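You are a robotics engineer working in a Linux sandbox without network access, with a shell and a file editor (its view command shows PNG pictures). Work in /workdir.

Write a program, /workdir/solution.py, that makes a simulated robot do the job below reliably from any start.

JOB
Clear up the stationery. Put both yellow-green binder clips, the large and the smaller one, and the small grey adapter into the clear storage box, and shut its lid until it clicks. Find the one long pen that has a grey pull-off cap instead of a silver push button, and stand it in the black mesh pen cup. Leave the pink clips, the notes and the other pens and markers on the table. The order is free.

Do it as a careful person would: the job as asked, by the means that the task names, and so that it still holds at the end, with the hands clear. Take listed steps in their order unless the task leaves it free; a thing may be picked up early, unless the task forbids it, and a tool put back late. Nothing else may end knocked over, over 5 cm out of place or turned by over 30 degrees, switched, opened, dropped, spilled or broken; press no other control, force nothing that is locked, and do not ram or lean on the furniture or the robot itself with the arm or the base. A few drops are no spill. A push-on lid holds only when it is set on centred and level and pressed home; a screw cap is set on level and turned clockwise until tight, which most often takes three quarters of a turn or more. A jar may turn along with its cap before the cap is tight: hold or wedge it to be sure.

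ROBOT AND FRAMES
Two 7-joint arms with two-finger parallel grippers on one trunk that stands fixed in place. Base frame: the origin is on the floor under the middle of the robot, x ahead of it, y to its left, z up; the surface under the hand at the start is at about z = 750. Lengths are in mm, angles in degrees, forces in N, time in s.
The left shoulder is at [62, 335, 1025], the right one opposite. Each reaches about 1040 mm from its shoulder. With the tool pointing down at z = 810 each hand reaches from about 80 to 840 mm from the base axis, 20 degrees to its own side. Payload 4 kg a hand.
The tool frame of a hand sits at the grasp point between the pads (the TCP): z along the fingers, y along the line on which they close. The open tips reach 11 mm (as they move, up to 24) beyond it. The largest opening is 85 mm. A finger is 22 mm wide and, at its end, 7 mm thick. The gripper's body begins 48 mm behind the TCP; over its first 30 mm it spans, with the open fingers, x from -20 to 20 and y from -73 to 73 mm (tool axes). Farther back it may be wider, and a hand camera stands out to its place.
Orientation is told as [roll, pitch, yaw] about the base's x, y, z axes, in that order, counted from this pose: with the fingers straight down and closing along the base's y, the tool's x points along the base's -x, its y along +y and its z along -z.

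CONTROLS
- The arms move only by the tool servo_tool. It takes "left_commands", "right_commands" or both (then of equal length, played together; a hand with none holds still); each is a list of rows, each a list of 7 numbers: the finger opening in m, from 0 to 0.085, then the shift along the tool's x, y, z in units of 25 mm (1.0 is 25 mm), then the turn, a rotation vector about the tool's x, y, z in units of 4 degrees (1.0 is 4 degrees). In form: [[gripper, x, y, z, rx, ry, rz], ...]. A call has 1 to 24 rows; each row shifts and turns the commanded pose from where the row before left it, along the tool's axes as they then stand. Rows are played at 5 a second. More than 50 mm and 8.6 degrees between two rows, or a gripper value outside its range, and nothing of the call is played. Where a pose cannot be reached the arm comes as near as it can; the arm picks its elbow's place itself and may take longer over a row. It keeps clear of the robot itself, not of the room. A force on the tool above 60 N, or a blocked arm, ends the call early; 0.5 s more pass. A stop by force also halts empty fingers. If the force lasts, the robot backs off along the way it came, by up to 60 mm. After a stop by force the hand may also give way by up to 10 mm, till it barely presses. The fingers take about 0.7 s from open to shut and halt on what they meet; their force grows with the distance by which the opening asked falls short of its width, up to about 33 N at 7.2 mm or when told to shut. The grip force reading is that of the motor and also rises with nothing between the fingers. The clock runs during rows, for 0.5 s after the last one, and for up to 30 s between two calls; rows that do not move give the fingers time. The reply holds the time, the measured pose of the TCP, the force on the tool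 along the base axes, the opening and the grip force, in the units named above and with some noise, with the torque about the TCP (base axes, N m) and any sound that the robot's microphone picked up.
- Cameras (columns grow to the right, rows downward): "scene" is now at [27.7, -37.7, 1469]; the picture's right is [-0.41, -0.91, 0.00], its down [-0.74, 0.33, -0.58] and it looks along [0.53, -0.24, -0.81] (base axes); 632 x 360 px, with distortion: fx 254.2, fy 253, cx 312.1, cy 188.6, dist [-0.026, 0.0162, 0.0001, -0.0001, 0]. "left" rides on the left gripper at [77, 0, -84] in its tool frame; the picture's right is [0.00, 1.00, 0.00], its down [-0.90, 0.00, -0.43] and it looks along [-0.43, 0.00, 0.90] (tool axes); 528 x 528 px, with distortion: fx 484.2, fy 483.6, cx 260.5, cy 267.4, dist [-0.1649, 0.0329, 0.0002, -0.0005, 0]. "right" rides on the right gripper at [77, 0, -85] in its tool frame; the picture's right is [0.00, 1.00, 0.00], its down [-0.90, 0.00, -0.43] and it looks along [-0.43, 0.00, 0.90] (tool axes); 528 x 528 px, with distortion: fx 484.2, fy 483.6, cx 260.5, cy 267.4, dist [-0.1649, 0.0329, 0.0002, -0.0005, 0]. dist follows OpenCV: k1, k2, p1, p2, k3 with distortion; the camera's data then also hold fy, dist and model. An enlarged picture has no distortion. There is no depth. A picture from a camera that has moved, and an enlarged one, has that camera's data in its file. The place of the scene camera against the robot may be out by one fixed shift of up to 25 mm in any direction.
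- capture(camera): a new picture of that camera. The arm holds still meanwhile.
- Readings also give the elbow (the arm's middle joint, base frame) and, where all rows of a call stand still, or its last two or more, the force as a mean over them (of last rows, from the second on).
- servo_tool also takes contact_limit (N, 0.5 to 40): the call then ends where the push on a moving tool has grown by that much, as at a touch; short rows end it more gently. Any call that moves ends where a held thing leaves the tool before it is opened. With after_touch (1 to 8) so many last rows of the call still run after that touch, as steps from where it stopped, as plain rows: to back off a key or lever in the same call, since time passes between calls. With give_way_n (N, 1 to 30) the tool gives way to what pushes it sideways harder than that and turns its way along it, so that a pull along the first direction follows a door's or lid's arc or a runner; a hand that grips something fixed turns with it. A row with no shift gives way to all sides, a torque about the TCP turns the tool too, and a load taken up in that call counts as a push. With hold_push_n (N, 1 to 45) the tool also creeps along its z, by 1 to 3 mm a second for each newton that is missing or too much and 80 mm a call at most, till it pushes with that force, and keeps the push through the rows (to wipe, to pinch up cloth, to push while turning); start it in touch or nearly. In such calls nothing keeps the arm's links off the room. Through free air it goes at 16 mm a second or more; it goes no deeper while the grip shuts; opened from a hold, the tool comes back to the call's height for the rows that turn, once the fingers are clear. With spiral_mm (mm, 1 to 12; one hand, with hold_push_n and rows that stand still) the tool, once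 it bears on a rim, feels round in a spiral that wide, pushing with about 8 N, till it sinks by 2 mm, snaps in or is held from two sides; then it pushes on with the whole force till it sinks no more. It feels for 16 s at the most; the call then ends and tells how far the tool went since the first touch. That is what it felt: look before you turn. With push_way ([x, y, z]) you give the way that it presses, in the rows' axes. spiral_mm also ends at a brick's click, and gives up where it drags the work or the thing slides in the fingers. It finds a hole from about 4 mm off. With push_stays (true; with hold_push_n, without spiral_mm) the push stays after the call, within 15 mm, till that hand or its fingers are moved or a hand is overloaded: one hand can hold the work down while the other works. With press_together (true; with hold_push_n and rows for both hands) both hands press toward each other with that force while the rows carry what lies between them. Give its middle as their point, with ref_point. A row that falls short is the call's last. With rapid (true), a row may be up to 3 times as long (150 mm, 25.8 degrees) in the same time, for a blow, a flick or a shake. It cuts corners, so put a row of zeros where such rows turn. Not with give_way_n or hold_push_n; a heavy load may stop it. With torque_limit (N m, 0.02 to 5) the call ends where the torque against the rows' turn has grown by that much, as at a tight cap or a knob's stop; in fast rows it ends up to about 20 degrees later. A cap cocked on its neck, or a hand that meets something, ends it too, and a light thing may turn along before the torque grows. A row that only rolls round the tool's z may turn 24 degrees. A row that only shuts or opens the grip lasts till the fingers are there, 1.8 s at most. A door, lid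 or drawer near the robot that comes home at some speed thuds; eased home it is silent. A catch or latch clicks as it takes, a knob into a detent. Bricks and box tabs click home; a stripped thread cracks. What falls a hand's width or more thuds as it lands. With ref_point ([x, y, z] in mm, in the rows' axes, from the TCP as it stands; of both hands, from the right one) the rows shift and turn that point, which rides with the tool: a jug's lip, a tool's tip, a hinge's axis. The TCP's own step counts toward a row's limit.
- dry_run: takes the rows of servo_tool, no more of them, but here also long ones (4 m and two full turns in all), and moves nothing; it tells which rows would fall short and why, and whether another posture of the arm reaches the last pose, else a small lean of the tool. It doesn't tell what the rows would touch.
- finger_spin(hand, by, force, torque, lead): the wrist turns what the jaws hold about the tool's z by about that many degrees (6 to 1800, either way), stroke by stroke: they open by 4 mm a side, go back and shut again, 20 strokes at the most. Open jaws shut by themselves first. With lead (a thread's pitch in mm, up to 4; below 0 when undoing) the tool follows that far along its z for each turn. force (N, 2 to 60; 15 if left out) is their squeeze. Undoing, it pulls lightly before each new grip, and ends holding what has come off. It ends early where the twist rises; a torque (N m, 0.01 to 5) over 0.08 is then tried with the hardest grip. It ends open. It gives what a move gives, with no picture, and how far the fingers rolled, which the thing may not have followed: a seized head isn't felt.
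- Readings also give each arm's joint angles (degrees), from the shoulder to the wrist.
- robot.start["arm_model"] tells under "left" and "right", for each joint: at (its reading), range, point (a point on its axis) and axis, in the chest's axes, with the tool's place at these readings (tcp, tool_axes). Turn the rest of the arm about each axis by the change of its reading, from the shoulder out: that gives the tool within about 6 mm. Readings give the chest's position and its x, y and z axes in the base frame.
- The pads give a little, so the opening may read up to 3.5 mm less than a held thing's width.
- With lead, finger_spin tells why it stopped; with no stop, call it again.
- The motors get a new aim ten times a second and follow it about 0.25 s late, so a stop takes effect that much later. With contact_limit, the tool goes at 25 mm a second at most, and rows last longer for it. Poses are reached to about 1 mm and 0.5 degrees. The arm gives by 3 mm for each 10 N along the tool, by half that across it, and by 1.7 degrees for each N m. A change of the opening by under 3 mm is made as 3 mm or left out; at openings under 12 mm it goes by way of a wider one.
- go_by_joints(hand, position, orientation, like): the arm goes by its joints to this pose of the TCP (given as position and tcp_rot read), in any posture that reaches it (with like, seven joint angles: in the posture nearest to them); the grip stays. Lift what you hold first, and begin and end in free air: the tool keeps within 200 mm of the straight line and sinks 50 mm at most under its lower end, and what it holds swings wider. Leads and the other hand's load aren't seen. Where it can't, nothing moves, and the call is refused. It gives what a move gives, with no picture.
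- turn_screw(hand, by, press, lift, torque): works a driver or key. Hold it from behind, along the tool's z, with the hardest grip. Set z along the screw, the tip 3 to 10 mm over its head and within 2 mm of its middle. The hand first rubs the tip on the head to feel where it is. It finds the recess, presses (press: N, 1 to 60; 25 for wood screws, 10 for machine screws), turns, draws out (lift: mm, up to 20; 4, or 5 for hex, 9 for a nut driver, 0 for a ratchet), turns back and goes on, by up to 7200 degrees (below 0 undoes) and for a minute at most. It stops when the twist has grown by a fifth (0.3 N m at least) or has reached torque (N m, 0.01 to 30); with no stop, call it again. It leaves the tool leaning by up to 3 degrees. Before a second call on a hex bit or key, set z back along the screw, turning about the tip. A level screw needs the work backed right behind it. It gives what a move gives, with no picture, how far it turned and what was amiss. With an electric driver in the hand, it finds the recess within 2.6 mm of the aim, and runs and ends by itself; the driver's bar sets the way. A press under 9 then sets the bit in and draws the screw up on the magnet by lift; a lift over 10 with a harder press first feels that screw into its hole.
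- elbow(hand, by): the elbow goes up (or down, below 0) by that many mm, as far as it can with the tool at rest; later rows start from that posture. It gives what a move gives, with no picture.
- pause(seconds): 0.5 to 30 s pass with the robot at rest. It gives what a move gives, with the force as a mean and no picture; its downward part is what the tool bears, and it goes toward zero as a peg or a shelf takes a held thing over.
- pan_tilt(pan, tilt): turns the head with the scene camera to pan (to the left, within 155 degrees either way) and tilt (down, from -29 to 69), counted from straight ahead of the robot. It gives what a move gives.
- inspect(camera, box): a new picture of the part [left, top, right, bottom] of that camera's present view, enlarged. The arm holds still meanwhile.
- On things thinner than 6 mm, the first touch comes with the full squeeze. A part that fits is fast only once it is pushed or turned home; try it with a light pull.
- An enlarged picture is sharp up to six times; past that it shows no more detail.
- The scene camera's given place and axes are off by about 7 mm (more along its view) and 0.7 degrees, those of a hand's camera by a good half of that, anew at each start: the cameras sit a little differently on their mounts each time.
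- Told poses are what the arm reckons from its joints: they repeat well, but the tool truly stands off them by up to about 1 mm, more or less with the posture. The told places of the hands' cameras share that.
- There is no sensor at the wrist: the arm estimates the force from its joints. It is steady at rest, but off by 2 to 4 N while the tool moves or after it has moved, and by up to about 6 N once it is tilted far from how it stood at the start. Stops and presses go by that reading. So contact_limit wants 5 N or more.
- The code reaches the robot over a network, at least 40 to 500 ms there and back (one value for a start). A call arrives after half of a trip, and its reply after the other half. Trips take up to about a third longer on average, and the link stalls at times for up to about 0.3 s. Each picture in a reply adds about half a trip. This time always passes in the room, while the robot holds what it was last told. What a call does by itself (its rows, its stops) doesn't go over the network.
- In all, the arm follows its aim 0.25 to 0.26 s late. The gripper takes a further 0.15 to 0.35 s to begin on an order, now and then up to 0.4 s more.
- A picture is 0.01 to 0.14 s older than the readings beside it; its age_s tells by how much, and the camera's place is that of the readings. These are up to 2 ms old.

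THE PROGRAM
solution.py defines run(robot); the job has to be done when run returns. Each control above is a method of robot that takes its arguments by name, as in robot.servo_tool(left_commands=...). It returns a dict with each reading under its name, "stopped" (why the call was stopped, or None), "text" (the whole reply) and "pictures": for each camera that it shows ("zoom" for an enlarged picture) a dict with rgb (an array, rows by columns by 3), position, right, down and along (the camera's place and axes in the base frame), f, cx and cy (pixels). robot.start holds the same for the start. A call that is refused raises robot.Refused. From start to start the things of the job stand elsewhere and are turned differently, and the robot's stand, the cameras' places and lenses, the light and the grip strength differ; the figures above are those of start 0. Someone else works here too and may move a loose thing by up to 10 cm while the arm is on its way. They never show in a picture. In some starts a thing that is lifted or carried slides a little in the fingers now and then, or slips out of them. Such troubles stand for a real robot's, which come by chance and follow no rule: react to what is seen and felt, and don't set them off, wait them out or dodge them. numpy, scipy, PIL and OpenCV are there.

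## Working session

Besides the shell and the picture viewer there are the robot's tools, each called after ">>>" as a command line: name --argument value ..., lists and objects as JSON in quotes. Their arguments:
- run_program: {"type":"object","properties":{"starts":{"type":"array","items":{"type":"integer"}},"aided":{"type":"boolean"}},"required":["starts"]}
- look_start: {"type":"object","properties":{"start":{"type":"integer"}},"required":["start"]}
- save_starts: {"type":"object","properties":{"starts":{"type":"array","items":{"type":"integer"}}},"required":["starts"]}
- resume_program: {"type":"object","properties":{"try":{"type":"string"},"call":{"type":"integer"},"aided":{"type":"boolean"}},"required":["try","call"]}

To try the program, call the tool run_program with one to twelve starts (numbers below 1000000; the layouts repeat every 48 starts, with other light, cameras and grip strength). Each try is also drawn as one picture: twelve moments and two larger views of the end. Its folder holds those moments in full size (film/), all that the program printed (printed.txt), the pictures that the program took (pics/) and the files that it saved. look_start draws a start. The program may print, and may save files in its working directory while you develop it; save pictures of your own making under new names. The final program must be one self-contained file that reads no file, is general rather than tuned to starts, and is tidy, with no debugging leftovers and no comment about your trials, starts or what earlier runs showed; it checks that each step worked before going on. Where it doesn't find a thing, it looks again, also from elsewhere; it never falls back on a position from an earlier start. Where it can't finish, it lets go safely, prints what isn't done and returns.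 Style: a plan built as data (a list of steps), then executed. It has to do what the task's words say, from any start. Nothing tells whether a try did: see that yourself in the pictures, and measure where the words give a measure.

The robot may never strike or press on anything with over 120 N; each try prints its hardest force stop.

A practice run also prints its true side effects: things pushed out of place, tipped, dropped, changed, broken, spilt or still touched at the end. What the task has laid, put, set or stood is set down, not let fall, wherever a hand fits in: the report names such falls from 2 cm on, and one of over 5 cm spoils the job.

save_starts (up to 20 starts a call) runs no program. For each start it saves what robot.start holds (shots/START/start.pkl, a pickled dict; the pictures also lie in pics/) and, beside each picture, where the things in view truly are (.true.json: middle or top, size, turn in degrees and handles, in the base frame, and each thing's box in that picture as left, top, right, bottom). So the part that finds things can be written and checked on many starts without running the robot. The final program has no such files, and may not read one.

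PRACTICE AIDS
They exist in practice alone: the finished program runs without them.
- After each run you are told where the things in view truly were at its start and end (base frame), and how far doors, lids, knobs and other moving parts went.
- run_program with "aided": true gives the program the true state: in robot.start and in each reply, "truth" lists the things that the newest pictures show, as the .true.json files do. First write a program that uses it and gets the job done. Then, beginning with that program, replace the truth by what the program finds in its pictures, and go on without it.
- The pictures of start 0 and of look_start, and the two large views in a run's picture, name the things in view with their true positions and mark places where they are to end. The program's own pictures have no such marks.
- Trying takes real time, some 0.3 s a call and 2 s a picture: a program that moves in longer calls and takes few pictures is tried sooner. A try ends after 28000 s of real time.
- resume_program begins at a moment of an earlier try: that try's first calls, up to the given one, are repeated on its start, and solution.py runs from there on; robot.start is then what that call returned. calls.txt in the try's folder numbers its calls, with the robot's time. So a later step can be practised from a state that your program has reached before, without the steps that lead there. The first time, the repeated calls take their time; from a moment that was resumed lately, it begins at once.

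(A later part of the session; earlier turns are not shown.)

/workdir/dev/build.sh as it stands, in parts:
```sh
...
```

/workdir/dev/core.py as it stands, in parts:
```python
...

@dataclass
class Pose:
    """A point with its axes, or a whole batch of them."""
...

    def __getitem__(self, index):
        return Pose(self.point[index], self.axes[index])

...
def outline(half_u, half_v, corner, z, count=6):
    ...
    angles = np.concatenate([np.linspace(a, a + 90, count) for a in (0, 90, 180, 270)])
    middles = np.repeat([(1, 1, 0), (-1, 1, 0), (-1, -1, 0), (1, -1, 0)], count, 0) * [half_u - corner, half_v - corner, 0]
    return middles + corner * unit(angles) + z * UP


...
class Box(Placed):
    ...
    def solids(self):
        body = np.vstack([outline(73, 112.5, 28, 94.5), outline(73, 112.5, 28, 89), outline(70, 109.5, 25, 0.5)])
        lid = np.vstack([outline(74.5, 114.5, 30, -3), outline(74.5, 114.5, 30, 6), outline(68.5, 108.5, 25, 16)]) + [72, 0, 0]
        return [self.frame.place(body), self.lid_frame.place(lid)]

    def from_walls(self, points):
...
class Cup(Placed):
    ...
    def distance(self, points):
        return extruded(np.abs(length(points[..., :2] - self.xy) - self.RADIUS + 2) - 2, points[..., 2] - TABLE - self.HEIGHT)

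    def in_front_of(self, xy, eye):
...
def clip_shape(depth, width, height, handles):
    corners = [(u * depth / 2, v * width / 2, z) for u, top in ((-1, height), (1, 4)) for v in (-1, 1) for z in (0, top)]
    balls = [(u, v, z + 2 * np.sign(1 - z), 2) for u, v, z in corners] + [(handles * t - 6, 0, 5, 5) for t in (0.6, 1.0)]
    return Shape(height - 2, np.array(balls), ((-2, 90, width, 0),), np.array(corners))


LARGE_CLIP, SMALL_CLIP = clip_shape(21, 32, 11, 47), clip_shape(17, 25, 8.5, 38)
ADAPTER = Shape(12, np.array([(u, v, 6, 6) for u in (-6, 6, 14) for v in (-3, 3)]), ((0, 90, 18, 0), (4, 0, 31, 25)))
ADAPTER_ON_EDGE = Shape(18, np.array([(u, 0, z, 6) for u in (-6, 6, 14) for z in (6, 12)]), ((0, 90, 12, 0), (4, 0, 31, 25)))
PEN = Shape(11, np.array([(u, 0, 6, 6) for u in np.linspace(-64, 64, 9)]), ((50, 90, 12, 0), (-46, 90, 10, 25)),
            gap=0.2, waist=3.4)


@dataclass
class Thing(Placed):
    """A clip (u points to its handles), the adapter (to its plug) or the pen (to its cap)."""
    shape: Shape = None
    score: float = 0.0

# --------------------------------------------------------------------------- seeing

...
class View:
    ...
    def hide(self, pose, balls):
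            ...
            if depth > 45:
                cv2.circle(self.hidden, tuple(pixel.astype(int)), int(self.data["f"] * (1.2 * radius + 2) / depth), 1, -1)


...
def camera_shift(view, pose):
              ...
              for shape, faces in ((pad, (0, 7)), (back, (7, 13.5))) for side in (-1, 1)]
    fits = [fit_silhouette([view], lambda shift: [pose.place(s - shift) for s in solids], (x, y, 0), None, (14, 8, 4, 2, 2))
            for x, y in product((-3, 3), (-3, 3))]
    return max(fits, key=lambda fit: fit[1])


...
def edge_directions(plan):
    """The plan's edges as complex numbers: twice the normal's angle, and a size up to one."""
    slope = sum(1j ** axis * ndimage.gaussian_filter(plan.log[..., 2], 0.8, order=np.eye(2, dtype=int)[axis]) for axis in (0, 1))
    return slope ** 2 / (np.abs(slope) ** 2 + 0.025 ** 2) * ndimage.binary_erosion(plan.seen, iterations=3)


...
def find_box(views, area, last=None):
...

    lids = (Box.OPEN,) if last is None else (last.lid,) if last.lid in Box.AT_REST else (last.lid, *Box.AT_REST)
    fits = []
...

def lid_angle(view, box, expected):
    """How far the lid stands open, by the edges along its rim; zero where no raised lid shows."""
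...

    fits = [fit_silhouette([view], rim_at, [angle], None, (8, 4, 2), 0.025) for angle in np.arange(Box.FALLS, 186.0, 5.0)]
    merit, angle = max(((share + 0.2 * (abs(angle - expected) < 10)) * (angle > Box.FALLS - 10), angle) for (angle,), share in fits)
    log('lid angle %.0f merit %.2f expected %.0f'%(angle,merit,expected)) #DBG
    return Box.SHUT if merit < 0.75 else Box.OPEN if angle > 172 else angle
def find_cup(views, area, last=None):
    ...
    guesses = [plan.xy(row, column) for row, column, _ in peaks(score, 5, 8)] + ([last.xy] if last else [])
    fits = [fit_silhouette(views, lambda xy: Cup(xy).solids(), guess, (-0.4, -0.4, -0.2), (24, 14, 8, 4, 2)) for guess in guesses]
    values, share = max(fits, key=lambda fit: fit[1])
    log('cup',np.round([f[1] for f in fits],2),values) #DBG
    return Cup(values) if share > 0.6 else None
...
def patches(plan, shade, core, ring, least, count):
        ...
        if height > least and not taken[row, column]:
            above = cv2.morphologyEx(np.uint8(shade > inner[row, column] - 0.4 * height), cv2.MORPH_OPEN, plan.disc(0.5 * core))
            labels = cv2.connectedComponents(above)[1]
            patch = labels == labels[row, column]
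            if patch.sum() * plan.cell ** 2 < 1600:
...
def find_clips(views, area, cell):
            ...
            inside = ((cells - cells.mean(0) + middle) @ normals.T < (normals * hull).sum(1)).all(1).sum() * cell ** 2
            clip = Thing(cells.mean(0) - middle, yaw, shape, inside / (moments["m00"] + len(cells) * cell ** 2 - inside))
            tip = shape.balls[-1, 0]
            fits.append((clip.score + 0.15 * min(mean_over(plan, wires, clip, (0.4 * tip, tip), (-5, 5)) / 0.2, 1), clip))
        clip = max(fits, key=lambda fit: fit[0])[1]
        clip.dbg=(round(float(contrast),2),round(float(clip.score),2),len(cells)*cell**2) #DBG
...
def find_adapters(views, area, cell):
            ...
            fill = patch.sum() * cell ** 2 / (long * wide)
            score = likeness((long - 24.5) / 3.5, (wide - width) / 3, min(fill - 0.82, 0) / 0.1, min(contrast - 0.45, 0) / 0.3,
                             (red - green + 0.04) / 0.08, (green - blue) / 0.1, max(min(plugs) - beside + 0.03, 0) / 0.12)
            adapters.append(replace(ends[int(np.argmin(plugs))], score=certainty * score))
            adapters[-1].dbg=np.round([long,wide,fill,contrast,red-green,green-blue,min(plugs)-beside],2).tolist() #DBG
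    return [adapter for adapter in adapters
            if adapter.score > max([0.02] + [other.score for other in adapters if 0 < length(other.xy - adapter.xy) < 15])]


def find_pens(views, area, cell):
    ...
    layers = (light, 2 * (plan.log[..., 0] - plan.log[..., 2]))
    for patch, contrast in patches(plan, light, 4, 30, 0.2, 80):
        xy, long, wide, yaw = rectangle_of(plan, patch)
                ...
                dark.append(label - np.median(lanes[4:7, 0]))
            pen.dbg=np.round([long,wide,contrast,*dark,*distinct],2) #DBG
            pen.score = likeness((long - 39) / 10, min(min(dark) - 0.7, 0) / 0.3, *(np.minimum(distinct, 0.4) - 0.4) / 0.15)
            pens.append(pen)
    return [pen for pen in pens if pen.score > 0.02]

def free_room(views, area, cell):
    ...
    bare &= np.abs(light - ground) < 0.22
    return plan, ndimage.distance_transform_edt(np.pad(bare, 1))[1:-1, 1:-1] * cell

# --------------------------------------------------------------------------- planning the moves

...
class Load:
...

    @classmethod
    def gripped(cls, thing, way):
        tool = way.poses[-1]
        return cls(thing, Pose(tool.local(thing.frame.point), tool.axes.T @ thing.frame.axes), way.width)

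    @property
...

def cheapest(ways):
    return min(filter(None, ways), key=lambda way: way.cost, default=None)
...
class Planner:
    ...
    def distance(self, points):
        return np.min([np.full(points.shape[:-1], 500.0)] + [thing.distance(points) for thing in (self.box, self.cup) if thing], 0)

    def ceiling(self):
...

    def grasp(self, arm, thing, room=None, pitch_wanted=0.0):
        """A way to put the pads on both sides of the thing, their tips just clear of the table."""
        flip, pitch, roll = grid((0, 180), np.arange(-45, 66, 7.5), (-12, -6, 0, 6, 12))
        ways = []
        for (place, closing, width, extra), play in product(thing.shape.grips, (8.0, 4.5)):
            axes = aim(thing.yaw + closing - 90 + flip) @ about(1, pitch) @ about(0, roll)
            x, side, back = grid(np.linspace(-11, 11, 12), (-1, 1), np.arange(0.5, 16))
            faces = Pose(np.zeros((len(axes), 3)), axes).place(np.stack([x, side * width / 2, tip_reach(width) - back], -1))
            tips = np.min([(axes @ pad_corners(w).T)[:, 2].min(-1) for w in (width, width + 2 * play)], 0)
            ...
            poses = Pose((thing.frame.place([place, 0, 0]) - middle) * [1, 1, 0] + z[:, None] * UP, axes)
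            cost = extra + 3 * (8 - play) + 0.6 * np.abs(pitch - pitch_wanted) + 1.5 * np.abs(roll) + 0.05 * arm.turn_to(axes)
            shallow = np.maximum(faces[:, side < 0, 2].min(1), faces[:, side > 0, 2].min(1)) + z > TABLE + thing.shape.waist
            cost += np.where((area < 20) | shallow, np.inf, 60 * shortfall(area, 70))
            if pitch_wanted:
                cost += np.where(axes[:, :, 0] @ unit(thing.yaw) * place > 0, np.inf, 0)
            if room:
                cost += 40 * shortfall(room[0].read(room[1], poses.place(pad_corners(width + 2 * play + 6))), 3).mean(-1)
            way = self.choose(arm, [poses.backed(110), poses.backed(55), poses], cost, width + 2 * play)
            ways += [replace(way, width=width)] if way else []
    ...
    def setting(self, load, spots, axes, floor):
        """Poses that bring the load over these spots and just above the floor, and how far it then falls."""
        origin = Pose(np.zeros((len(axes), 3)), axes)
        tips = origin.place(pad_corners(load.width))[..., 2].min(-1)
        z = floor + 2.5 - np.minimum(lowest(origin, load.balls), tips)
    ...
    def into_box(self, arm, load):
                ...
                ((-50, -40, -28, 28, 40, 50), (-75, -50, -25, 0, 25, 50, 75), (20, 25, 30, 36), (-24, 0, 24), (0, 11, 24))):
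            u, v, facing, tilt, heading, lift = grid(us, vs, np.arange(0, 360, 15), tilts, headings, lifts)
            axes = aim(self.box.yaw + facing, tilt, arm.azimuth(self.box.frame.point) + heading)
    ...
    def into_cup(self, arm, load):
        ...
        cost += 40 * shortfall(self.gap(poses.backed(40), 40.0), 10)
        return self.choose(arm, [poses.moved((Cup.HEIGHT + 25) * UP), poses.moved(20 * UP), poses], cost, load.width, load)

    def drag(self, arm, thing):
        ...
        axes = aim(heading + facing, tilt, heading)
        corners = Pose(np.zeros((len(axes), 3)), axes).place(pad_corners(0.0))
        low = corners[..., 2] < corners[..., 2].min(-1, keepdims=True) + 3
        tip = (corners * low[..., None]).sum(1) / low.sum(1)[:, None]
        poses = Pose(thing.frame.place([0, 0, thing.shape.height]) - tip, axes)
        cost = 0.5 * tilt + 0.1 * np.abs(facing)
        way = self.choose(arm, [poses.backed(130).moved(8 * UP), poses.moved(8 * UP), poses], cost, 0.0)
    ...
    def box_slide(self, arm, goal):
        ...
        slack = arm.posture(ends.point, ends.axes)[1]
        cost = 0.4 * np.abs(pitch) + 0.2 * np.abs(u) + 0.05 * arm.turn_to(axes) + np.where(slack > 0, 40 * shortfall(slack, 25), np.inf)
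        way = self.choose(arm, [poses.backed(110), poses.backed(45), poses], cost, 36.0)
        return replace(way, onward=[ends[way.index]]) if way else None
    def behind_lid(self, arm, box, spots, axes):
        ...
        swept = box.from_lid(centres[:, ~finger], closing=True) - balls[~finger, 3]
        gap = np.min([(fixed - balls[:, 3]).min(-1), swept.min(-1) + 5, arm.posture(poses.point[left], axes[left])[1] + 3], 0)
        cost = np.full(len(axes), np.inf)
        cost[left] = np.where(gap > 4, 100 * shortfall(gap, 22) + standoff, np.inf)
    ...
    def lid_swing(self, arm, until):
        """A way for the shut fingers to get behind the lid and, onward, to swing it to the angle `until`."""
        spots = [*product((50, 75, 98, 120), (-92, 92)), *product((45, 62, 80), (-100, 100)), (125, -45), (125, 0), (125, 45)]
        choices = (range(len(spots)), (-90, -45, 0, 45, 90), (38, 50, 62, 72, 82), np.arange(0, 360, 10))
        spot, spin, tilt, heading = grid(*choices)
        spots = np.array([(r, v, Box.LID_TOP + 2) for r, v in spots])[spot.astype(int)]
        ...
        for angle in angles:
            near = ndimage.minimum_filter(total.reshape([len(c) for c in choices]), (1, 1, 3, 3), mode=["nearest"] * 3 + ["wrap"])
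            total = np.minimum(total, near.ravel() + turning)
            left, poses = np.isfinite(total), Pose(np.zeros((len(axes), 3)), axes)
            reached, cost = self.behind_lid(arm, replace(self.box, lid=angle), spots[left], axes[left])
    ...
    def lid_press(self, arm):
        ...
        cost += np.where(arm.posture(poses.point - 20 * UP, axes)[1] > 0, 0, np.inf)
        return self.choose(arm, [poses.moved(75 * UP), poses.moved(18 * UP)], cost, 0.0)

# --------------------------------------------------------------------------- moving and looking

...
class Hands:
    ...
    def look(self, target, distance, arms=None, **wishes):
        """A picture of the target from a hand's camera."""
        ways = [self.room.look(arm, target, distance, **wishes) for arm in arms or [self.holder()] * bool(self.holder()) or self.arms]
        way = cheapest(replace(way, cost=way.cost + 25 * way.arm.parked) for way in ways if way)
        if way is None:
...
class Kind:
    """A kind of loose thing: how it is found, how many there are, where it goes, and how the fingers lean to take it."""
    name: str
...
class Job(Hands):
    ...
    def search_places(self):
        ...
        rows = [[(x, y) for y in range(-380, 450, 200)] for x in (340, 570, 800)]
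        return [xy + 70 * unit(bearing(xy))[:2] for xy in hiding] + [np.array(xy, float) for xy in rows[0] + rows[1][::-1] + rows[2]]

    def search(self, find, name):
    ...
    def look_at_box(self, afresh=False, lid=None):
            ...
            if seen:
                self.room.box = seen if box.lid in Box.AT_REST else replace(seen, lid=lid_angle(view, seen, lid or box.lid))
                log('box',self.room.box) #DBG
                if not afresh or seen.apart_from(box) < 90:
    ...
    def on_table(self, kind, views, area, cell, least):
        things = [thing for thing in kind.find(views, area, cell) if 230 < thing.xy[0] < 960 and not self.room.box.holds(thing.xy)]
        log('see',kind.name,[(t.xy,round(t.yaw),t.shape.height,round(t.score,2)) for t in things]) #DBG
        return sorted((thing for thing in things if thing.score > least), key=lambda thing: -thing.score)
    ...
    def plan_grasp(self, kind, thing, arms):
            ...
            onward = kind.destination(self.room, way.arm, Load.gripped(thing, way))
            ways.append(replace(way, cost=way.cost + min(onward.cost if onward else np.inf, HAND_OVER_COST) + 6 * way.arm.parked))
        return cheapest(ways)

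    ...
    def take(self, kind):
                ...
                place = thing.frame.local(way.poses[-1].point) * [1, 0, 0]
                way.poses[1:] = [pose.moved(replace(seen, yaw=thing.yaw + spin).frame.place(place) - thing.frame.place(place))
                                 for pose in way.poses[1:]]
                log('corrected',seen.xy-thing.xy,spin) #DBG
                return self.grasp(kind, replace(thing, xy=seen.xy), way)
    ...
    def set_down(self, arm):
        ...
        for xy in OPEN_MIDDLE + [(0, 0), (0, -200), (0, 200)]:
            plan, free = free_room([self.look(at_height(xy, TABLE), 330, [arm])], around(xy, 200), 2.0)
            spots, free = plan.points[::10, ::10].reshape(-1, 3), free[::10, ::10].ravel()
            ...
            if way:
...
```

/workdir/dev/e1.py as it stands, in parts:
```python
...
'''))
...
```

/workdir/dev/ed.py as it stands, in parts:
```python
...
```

```bash
cd /workdir/dev && ./build.sh && cp core.py core_before.py && python - <<'E'
from ed import sub
sub('c_things.py',
("""    middles = np.repeat([(1, 1, 0), (-1, 1, 0), (-1, -1, 0), (1, -1, 0)], count, 0) * [half_u - corner, half_v - corner, 0]
    return middles + corner * unit(angles) + z * UP
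""","""    signs = np.repeat([(1, 1, 0), (-1, 1, 0), (-1, -1, 0), (1, -1, 0)], count, 0)
    return signs * [half_u - corner, half_v - corner, 0] + corner * unit(angles) + z * UP
"""),
("""outline(68.5, 108.5, 25, 16)]) + [72, 0, 0]
        return [self.frame.place(body), self.lid_frame.place(lid)]
""","""outline(68.5, 108.5, 25, 16)])
        return [self.frame.place(body), self.lid_frame.place(lid + [72, 0, 0])]
"""),
("""        return extruded(np.abs(length(points[..., :2] - self.xy) - self.RADIUS + 2) - 2, points[..., 2] - TABLE - self.HEIGHT)
""","""        across = np.abs(length(points[..., :2] - self.xy) - self.RADIUS + 2) - 2
        return extruded(across, points[..., 2] - TABLE - self.HEIGHT)
"""),
("""    corners = [(u * depth / 2, v * width / 2, z) for u, top in ((-1, height), (1, 4)) for v in (-1, 1) for z in (0, top)]
    balls = [(u, v, z + 2 * np.sign(1 - z), 2) for u, v, z in corners] + [(handles * t - 6, 0, 5, 5) for t in (0.6, 1.0)]
""","""    corners = [(u * depth / 2, v * width / 2, z)
               for u, top in ((-1, height), (1, 4)) for v in (-1, 1) for z in (0, top)]
    balls = [(u, v, z + 2 * np.sign(1 - z), 2) for u, v, z in corners]
    balls += [(handles * t - 6, 0, 5, 5) for t in (0.6, 1.0)]
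"""),
(("ADAPTER = Shape(","@dataclass\nclass Thing"),"""ADAPTER = Shape(12, np.array([(u, v, 6, 6) for u in (-6, 6, 14) for v in (-3, 3)]),
                grips=((0, 90, 18, 0), (4, 0, 31, 25)))
ADAPTER_ON_EDGE = Shape(18, np.array([(u, 0, z, 6) for u in (-6, 6, 14) for z in (6, 12)]),
                        grips=((0, 90, 12, 0), (4, 0, 31, 25)))
PEN = Shape(11, np.array([(u, 0, 6, 6) for u in np.linspace(-64, 64, 9)]),
            grips=((50, 90, 12, 0), (-46, 90, 10, 25)), gap=0.2, waist=3.4)


"""),
("""    score: float = 0.0
""","""    score: float = 0.0

"""))
sub('d_vision.py',
("""                cv2.circle(self.hidden, tuple(pixel.astype(int)), int(self.data["f"] * (1.2 * radius + 2) / depth), 1, -1)
""","""                size = int(self.data["f"] * (1.2 * radius + 2) / depth)
                cv2.circle(self.hidden, tuple(pixel.astype(int)), size, 1, -1)
"""),
("""    fits = [fit_silhouette([view], lambda shift: [pose.place(s - shift) for s in solids], (x, y, 0), None, (14, 8, 4, 2, 2))
            for x, y in product((-3, 3), (-3, 3))]
""","""    fits = [fit_silhouette([view], lambda shift: [pose.place(s - shift) for s in solids], guess, None, (14, 8, 4, 2, 2))
            for guess in product((-3, 3), (-3, 3), (0,))]
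"""),
("""    slope = sum(1j ** axis * ndimage.gaussian_filter(plan.log[..., 2], 0.8, order=np.eye(2, dtype=int)[axis]) for axis in (0, 1))
""","""    along_x, along_y = (ndimage.gaussian_filter(plan.log[..., 2], 0.8, order=order) for order in ((1, 0), (0, 1)))
    slope = along_x + 1j * along_y
"""),
(("    lids = (Box.OPEN,) if","def lid_angle("),"""    eye, unsure = views[0].position, views[0].unsure
    lids = (Box.OPEN,) if last is None else (last.lid,) if last.lid in Box.AT_REST else (last.lid, *Box.AT_REST)
    rises, most_rise = ((-36, -18, 0, 18, 36), 65) if unsure else ((0,), 20)
    fits = []
    for (match, guess), rise, lid in product(box_guesses(views, area, last), rises, lids):
        parts = 2 if lid in Box.AT_REST else 1
        start = guess.xy + (eye[:2] - guess.xy) * rise / (eye[2] - TABLE)
        values, share = fit_silhouette(views, lambda values: box_at(values, lid).solids()[:parts],
                                       [*start, guess.yaw, rise], (0, 0, 1), (8, 5, 3, 2))
        fits.append((match + share, share, box_at(values, lid)))
    merit, share, box = max(fits, key=lambda fit: fit[0], default=(0.0, 0.0, None))
    log('box',*(['merit %.2f share %.2f'%(merit,share),box.xy,box.yaw,box.lid,box.rise,'next',max([f[0] for f in fits if f[2].apart_from(box)>50],default=0.)] if box else [])) #DBG
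    if share < 0.5 or merit < (1.2 if last else 1.8 if unsure else 2.3) or abs(box.rise) > most_rise:
        return None
    return box if unsure else replace(box, rise=0.0)


"""),
("""    fits = [fit_silhouette([view], rim_at, [angle], None, (8, 4, 2), 0.025) for angle in np.arange(Box.FALLS, 186.0, 5.0)]
    merit, angle = max(((share + 0.2 * (abs(angle - expected) < 10)) * (angle > Box.FALLS - 10), angle) for (angle,), share in fits)
""","""    guesses = np.arange(Box.FALLS, 186.0, 5.0)
    fits = [fit_silhouette([view], rim_at, [guess], None, (8, 4, 2), 0.025) for guess in guesses]
    merit, angle = max(((share + 0.2 * (abs(angle - expected) < 10)) * (angle > Box.FALLS - 10), angle)
                       for (angle,), share in fits)
"""),
("""guess, (-0.4, -0.4, -0.2), (24, 14, 8, 4, 2)) for guess in guesses]
""","""guess, (-0.4, -0.4, -0.2), (24, 14, 8, 4, 2))
            for guess in guesses]
"""),
("""            above = cv2.morphologyEx(np.uint8(shade > inner[row, column] - 0.4 * height), cv2.MORPH_OPEN, plan.disc(0.5 * core))
            labels = cv2.connectedComponents(above)[1]
""","""            above = np.uint8(shade > inner[row, column] - 0.4 * height)
            labels = cv2.connectedComponents(cv2.morphologyEx(above, cv2.MORPH_OPEN, plan.disc(0.5 * core)))[1]
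"""),
("""            clip = Thing(cells.mean(0) - middle, yaw, shape, inside / (moments["m00"] + len(cells) * cell ** 2 - inside))
            tip = shape.balls[-1, 0]
            fits.append((clip.score + 0.15 * min(mean_over(plan, wires, clip, (0.4 * tip, tip), (-5, 5)) / 0.2, 1), clip))
""","""            overlap = inside / (moments["m00"] + len(cells) * cell ** 2 - inside)
            clip, tip = Thing(cells.mean(0) - middle, yaw, shape, overlap), shape.balls[-1, 0]
            handles = mean_over(plan, wires, clip, (0.4 * tip, tip), (-5, 5))
            fits.append((overlap + 0.15 * min(handles / 0.2, 1), clip))
"""),
("""            score = likeness((long - 24.5) / 3.5, (wide - width) / 3, min(fill - 0.82, 0) / 0.1, min(contrast - 0.45, 0) / 0.3,
                             (red - green + 0.04) / 0.08, (green - blue) / 0.1, max(min(plugs) - beside + 0.03, 0) / 0.12)
""","""            score = likeness((long - 24.5) / 3.5, (wide - width) / 3, min(fill - 0.82, 0) / 0.1,
                             min(contrast - 0.45, 0) / 0.3, (red - green + 0.04) / 0.08, (green - blue) / 0.1,
                             max(min(plugs) - beside + 0.03, 0) / 0.12)
"""),
("""    return [adapter for adapter in adapters
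            if adapter.score > max([0.02] + [other.score for other in adapters if 0 < length(other.xy - adapter.xy) < 15])]
""","""    return [adapter for adapter in adapters if adapter.score > 0.02
            and not any(other.score > adapter.score and length(other.xy - adapter.xy) < 15 for other in adapters)]
"""),
("""    for patch, contrast in patches(plan, light, 4, 30, 0.2, 80):""","""    for patch, _ in patches(plan, light, 4, 30, 0.2, 80):"""),
("pen.dbg=np.round([long,wide,contrast,*dark","pen.dbg=np.round([long,wide,*dark"),
("""min(min(dark) - 0.7, 0) / 0.3, *(np.minimum(distinct, 0.4) - 0.4) / 0.15)
""","""min(min(dark) - 0.7, 0) / 0.3,
                                 *(np.minimum(distinct, 0.4) - 0.4) / 0.15)
"""),
("""[1:-1, 1:-1] * cell
""","""[1:-1, 1:-1] * cell

"""))
sub('e_plan.py',
("""def cheapest(ways):""",'''def tips_offset(axes, within):
    """For each of these axes, the way from the TCP to the middle of the shut fingers' lowest corners."""
    corners = Pose.at_origin(axes).place(pad_corners(0.0))
    low = corners[..., 2] < corners[..., 2].min(-1, keepdims=True) + within
    return (corners * low[..., None]).sum(1) / low.sum(1)[:, None]


def cheapest(ways):'''),
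("""        return np.min([np.full(points.shape[:-1], 500.0)] + [thing.distance(points) for thing in (self.box, self.cup) if thing], 0)
""","""        known = [thing.distance(points) for thing in (self.box, self.cup) if thing]
        return np.min([np.full(points.shape[:-1], 500.0), *known], 0)
"""),
("faces = Pose(np.zeros((len(axes), 3)), axes).place(","faces = Pose.at_origin(axes).place("),
("""            cost = extra + 3 * (8 - play) + 0.6 * np.abs(pitch - pitch_wanted) + 1.5 * np.abs(roll) + 0.05 * arm.turn_to(axes)
            shallow = np.maximum(faces[:, side < 0, 2].min(1), faces[:, side > 0, 2].min(1)) + z > TABLE + thing.shape.waist
            cost += np.where((area < 20) | shallow, np.inf, 60 * shortfall(area, 70))
""","""            higher_pad = np.maximum(faces[:, side < 0, 2].min(1), faces[:, side > 0, 2].min(1)) + z - TABLE
            cost = np.where((area < 20) | (higher_pad > thing.shape.waist), np.inf, 60 * shortfall(area, 70))
            cost += extra + 3 * (8 - play) + 0.6 * np.abs(pitch - pitch_wanted) + 1.5 * np.abs(roll)
            cost += 0.05 * arm.turn_to(axes)
"""),
("""            if room:
                cost += 40 * shortfall(room[0].read(room[1], poses.place(pad_corners(width + 2 * play + 6))), 3).mean(-1)
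""","""            if table:
                plan, free = table
                cost += 40 * shortfall(plan.read(free, poses.place(pad_corners(width + 2 * play + 6))), 3).mean(-1)
"""),
("def grasp(self, arm, thing, room=None,","def grasp(self, arm, thing, table=None,"),
("        origin = Pose(np.zeros((len(axes), 3)), axes)\n","        origin = Pose.at_origin(axes)\n"),
(("""        ways = []
        for us, vs, tilts,""","            u, v, facing, tilt, heading, lift"),"""        from_above = ((-38, -19, 0, 19, 38), (-56, -28, 0, 28, 56), (0, 9, 18, 26), (-40, 0, 40), (0,))
        stretched = ((-50, -40, -28, 28, 40, 50), range(-75, 76, 25), (20, 25, 30, 36), (-24, 0, 24), (0, 11, 24))
        ways = []
        for us, vs, tilts, headings, lifts in (from_above, stretched):
"""),
("""        return self.choose(arm, [poses.moved((Cup.HEIGHT + 25) * UP), poses.moved(20 * UP), poses], cost, load.width, load)
""","""        keys = [poses.moved((Cup.HEIGHT + 25) * UP), poses.moved(20 * UP), poses]
        return self.choose(arm, keys, cost, load.width, load)
"""),
("""        corners = Pose(np.zeros((len(axes), 3)), axes).place(pad_corners(0.0))
        low = corners[..., 2] < corners[..., 2].min(-1, keepdims=True) + 3
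        tip = (corners * low[..., None]).sum(1) / low.sum(1)[:, None]
        poses = Pose(thing.frame.place([0, 0, thing.shape.height]) - tip, axes)
""","""        poses = Pose(thing.frame.place([0, 0, thing.shape.height]) - tips_offset(axes, 3.0), axes)
"""),
("""0.05 * arm.turn_to(axes) + np.where(slack > 0, 40 * shortfall(slack, 25), np.inf)
""","""0.05 * arm.turn_to(axes)
        cost += np.where(slack > 0, 40 * shortfall(slack, 25), np.inf)
"""),
("""        gap = np.min([(fixed - balls[:, 3]).min(-1), swept.min(-1) + 5, arm.posture(poses.point[left], axes[left])[1] + 3], 0)
""","""        slack = arm.posture(poses.point[left], axes[left])[1]
        gap = np.min([(fixed - balls[:, 3]).min(-1), swept.min(-1) + 5, slack + 3], 0)
"""),
("""        spots = [*product((50, 75, 98, 120), (-92, 92)), *product((45, 62, 80), (-100, 100)), (125, -45), (125, 0), (125, 45)]
""","""        spots = [*product((50, 75, 98, 120), (-92, 92)), *product((45, 62, 80), (-100, 100)),
                 *product((125,), (-45, 0, 45))]
"""),
("""            near = ndimage.minimum_filter(total.reshape([len(c) for c in choices]), (1, 1, 3, 3), mode=["nearest"] * 3 + ["wrap"])
""","""            table = total.reshape([len(choice) for choice in choices])
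            near = ndimage.minimum_filter(table, (1, 1, 3, 3), mode=["nearest"] * 3 + ["wrap"])
"""),
("np.isfinite(total), Pose(np.zeros((len(axes), 3)), axes)","np.isfinite(total), Pose.at_origin(axes)"),
("""        corners = Pose(np.zeros((len(axes), 3)), axes).place(pad_corners(0.0))
        low = corners[..., 2] < corners[..., 2].min(-1, keepdims=True) + 0.5
        tip = (corners * low[..., None]).sum(1) / low.sum(1)[:, None]
        poses = Pose(replace(self.box, lid=Box.SHUT).lid_frame.place(np.stack([r, v, 0 * r + Box.LID_TOP], -1)) - tip, axes)
""","""        spots = replace(self.box, lid=Box.SHUT).lid_frame.place(np.stack([r, v, 0 * r + Box.LID_TOP], -1))
        poses = Pose(spots - tips_offset(axes, 0.5), axes)
"""),
("""poses.moved(18 * UP)], cost, 0.0)
""","""poses.moved(18 * UP)], cost, 0.0)

"""))
sub('a_base.py',("""    def __getitem__(self, index):""","""    @classmethod
    def at_origin(cls, axes):
        return cls(np.zeros(axes.shape[:-1]), axes)

    def __getitem__(self, index):"""))
sub('f_job.py',
("""        ways = [self.room.look(arm, target, distance, **wishes) for arm in arms or [self.holder()] * bool(self.holder()) or self.arms]
""","""        arms = [self.holder()] if self.holder() else arms or self.arms
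        ways = [self.room.look(arm, target, distance, **wishes) for arm in arms]
"""),
('''"""A picture of the target from a hand's camera."""''','''"""A picture of the target from the camera of the hand that holds something, or else of the best placed one."""'''),
("self.look(at_height(xy, TABLE), 330, [arm])","self.look(at_height(xy, TABLE), 330)"),
("how it is found, how many there are, where it goes, and how the fingers lean to take it.","how it is found, how many there are, where it goes, how the fingers lean for it."),
("""        return [xy + 70 * unit(bearing(xy))[:2] for xy in hiding] + [np.array(xy, float) for xy in rows[0] + rows[1][::-1] + rows[2]]
""","""        return [*(xy + 70 * unit(bearing(xy))[:2] for xy in hiding), *np.array(rows[0] + rows[1][::-1] + rows[2], float)]
"""),
("""                self.room.box = seen if box.lid in Box.AT_REST else replace(seen, lid=lid_angle(view, seen, lid or box.lid))
""","""                if box.lid not in Box.AT_REST:
                    seen.lid = lid_angle(view, seen, lid or box.lid)
                self.room.box = seen
"""),
("""        things = [thing for thing in kind.find(views, area, cell) if 230 < thing.xy[0] < 960 and not self.room.box.holds(thing.xy)]
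""","""        \"\"\"The things of this kind that the views show within reach and outside the box, the surest first.\"\"\"
        things = [thing for thing in kind.find(views, area, cell)
                  if 230 < thing.xy[0] < 960 and not self.room.box.holds(thing.xy)]
"""),
("""            ways.append(replace(way, cost=way.cost + min(onward.cost if onward else np.inf, HAND_OVER_COST) + 6 * way.arm.parked))
""","""            later = min(onward.cost if onward else np.inf, HAND_OVER_COST)
            ways.append(replace(way, cost=way.cost + later + 6 * way.arm.parked))
"""),
("""                way.poses[1:] = [pose.moved(replace(seen, yaw=thing.yaw + spin).frame.place(place) - thing.frame.place(place))
                                 for pose in way.poses[1:]]
""","""                shift = replace(seen, yaw=thing.yaw + spin).frame.place(place) - thing.frame.place(place)
                way.poses[1:] = [pose.moved(shift) for pose in way.poses[1:]]
"""),
("""            costs = np.where(free > needed, 0.1 * length(spots[:, :2] - OPEN_MIDDLE) + 60 * shortfall(free, needed + 40), np.inf)
            way = self.room.onto_table(arm, arm.load, spots, costs)
""","""            costs = 0.1 * length(spots[:, :2] - OPEN_MIDDLE) + 60 * shortfall(free, needed + 40)
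            way = self.room.onto_table(arm, arm.load, spots, np.where(free > needed, costs, np.inf))
"""),
("a box that is out of its place goes back there while the lid stands upright.","a box that is out of its place goes back while the lid stands upright."))
E
./build.sh; awk 'length>120{print FILENAME":"FNR": "length}' ../src/*.py | head -0; grep -v '#DBG' core.py | awk 'length>120' 
cat > t20.py <<'E'
import importlib,glob,numpy as np,pickle,re
from pics import load
out=[]
for name in ('core_before','core'):
    m=importlib.import_module(name); m.log=lambda *a:None
    S=pickle.load(open(sorted(glob.glob('../shots/*/start.pkl'))[0],'rb'))
    R=type('R',(),{'start':S})(); arms=[m.Arm(R,s) for s in('left','right')]
    o=[]; d='../runs/016_start105'
    V=[m.View(load(f),unsure=True) for f in sorted(glob.glob(d+'/pics/*_zoom.png'))[:5]]
    b=m.find_box(V,m.WORK_AREA); c=m.find_cup(V,m.WORK_AREA); o+=[*b.xy,b.yaw,b.rise,*c.xy]; b.rise=0.
    P=m.Planner(b,c); H=m.View(load(sorted(glob.glob(d+'/pics/*t.png'))[2])); o+=[m.lid_angle(H,b,92.)]
    o+=list(m.camera_shift(m.View(S['pictures']['left']),arms[0].measured())[0])
    for k in (m.CLIPS,m.ADAPTERS,m.PENS):
        for t in k.find(V,m.WORK_AREA,1.0):
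            o+=[*t.xy,t.yaw,t.score]
            for a in arms:
                for w in (P.grasp(a,t,m.free_room(V,m.around(t.xy,130),1.0),k.pitch),P.drag(a,t)):
                    if w:
                        o+=[w.cost,*w.poses[-1].point]
                        if w.width:
                            w=k.destination(P,a,m.Load.gripped(t,w)); o+=[w.cost,*w.poses[-1].point] if w else []
    for a in arms:
        for w in (P.lid_swing(a,25.),m.Planner(m.replace(b,lid=0.),c).lid_press(a),P.box_slide(a,m.replace(b,yaw=b.yaw+20))):
            o+=[w.cost,*w.poses[-1].point] if w else []
    out.append(np.array(o))
print(len(out[0]),len(out[1]),np.abs(out[0]-out[1]).max())
E
python t20.py
```

```text
        return [*(xy + 70 * unit(bearing(xy))[:2] for xy in hiding), *np.array(rows[0] + rows[1][::-1] + rows[2], float)]
150 150 0.0
```

```bash
cd /workdir/dev && python - <<'E'
from ed import sub
sub('f_job.py',("""        return [*(xy + 70 * unit(bearing(xy))[:2] for xy in hiding), *np.array(rows[0] + rows[1][::-1] + rows[2], float)]
""","""        behind = [xy + 70 * unit(bearing(xy))[:2] for xy in hiding]
        return np.array(behind + rows[0] + rows[1][::-1] + rows[2], float)
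"""))
E
./build.sh
```

```text
(no output)
```

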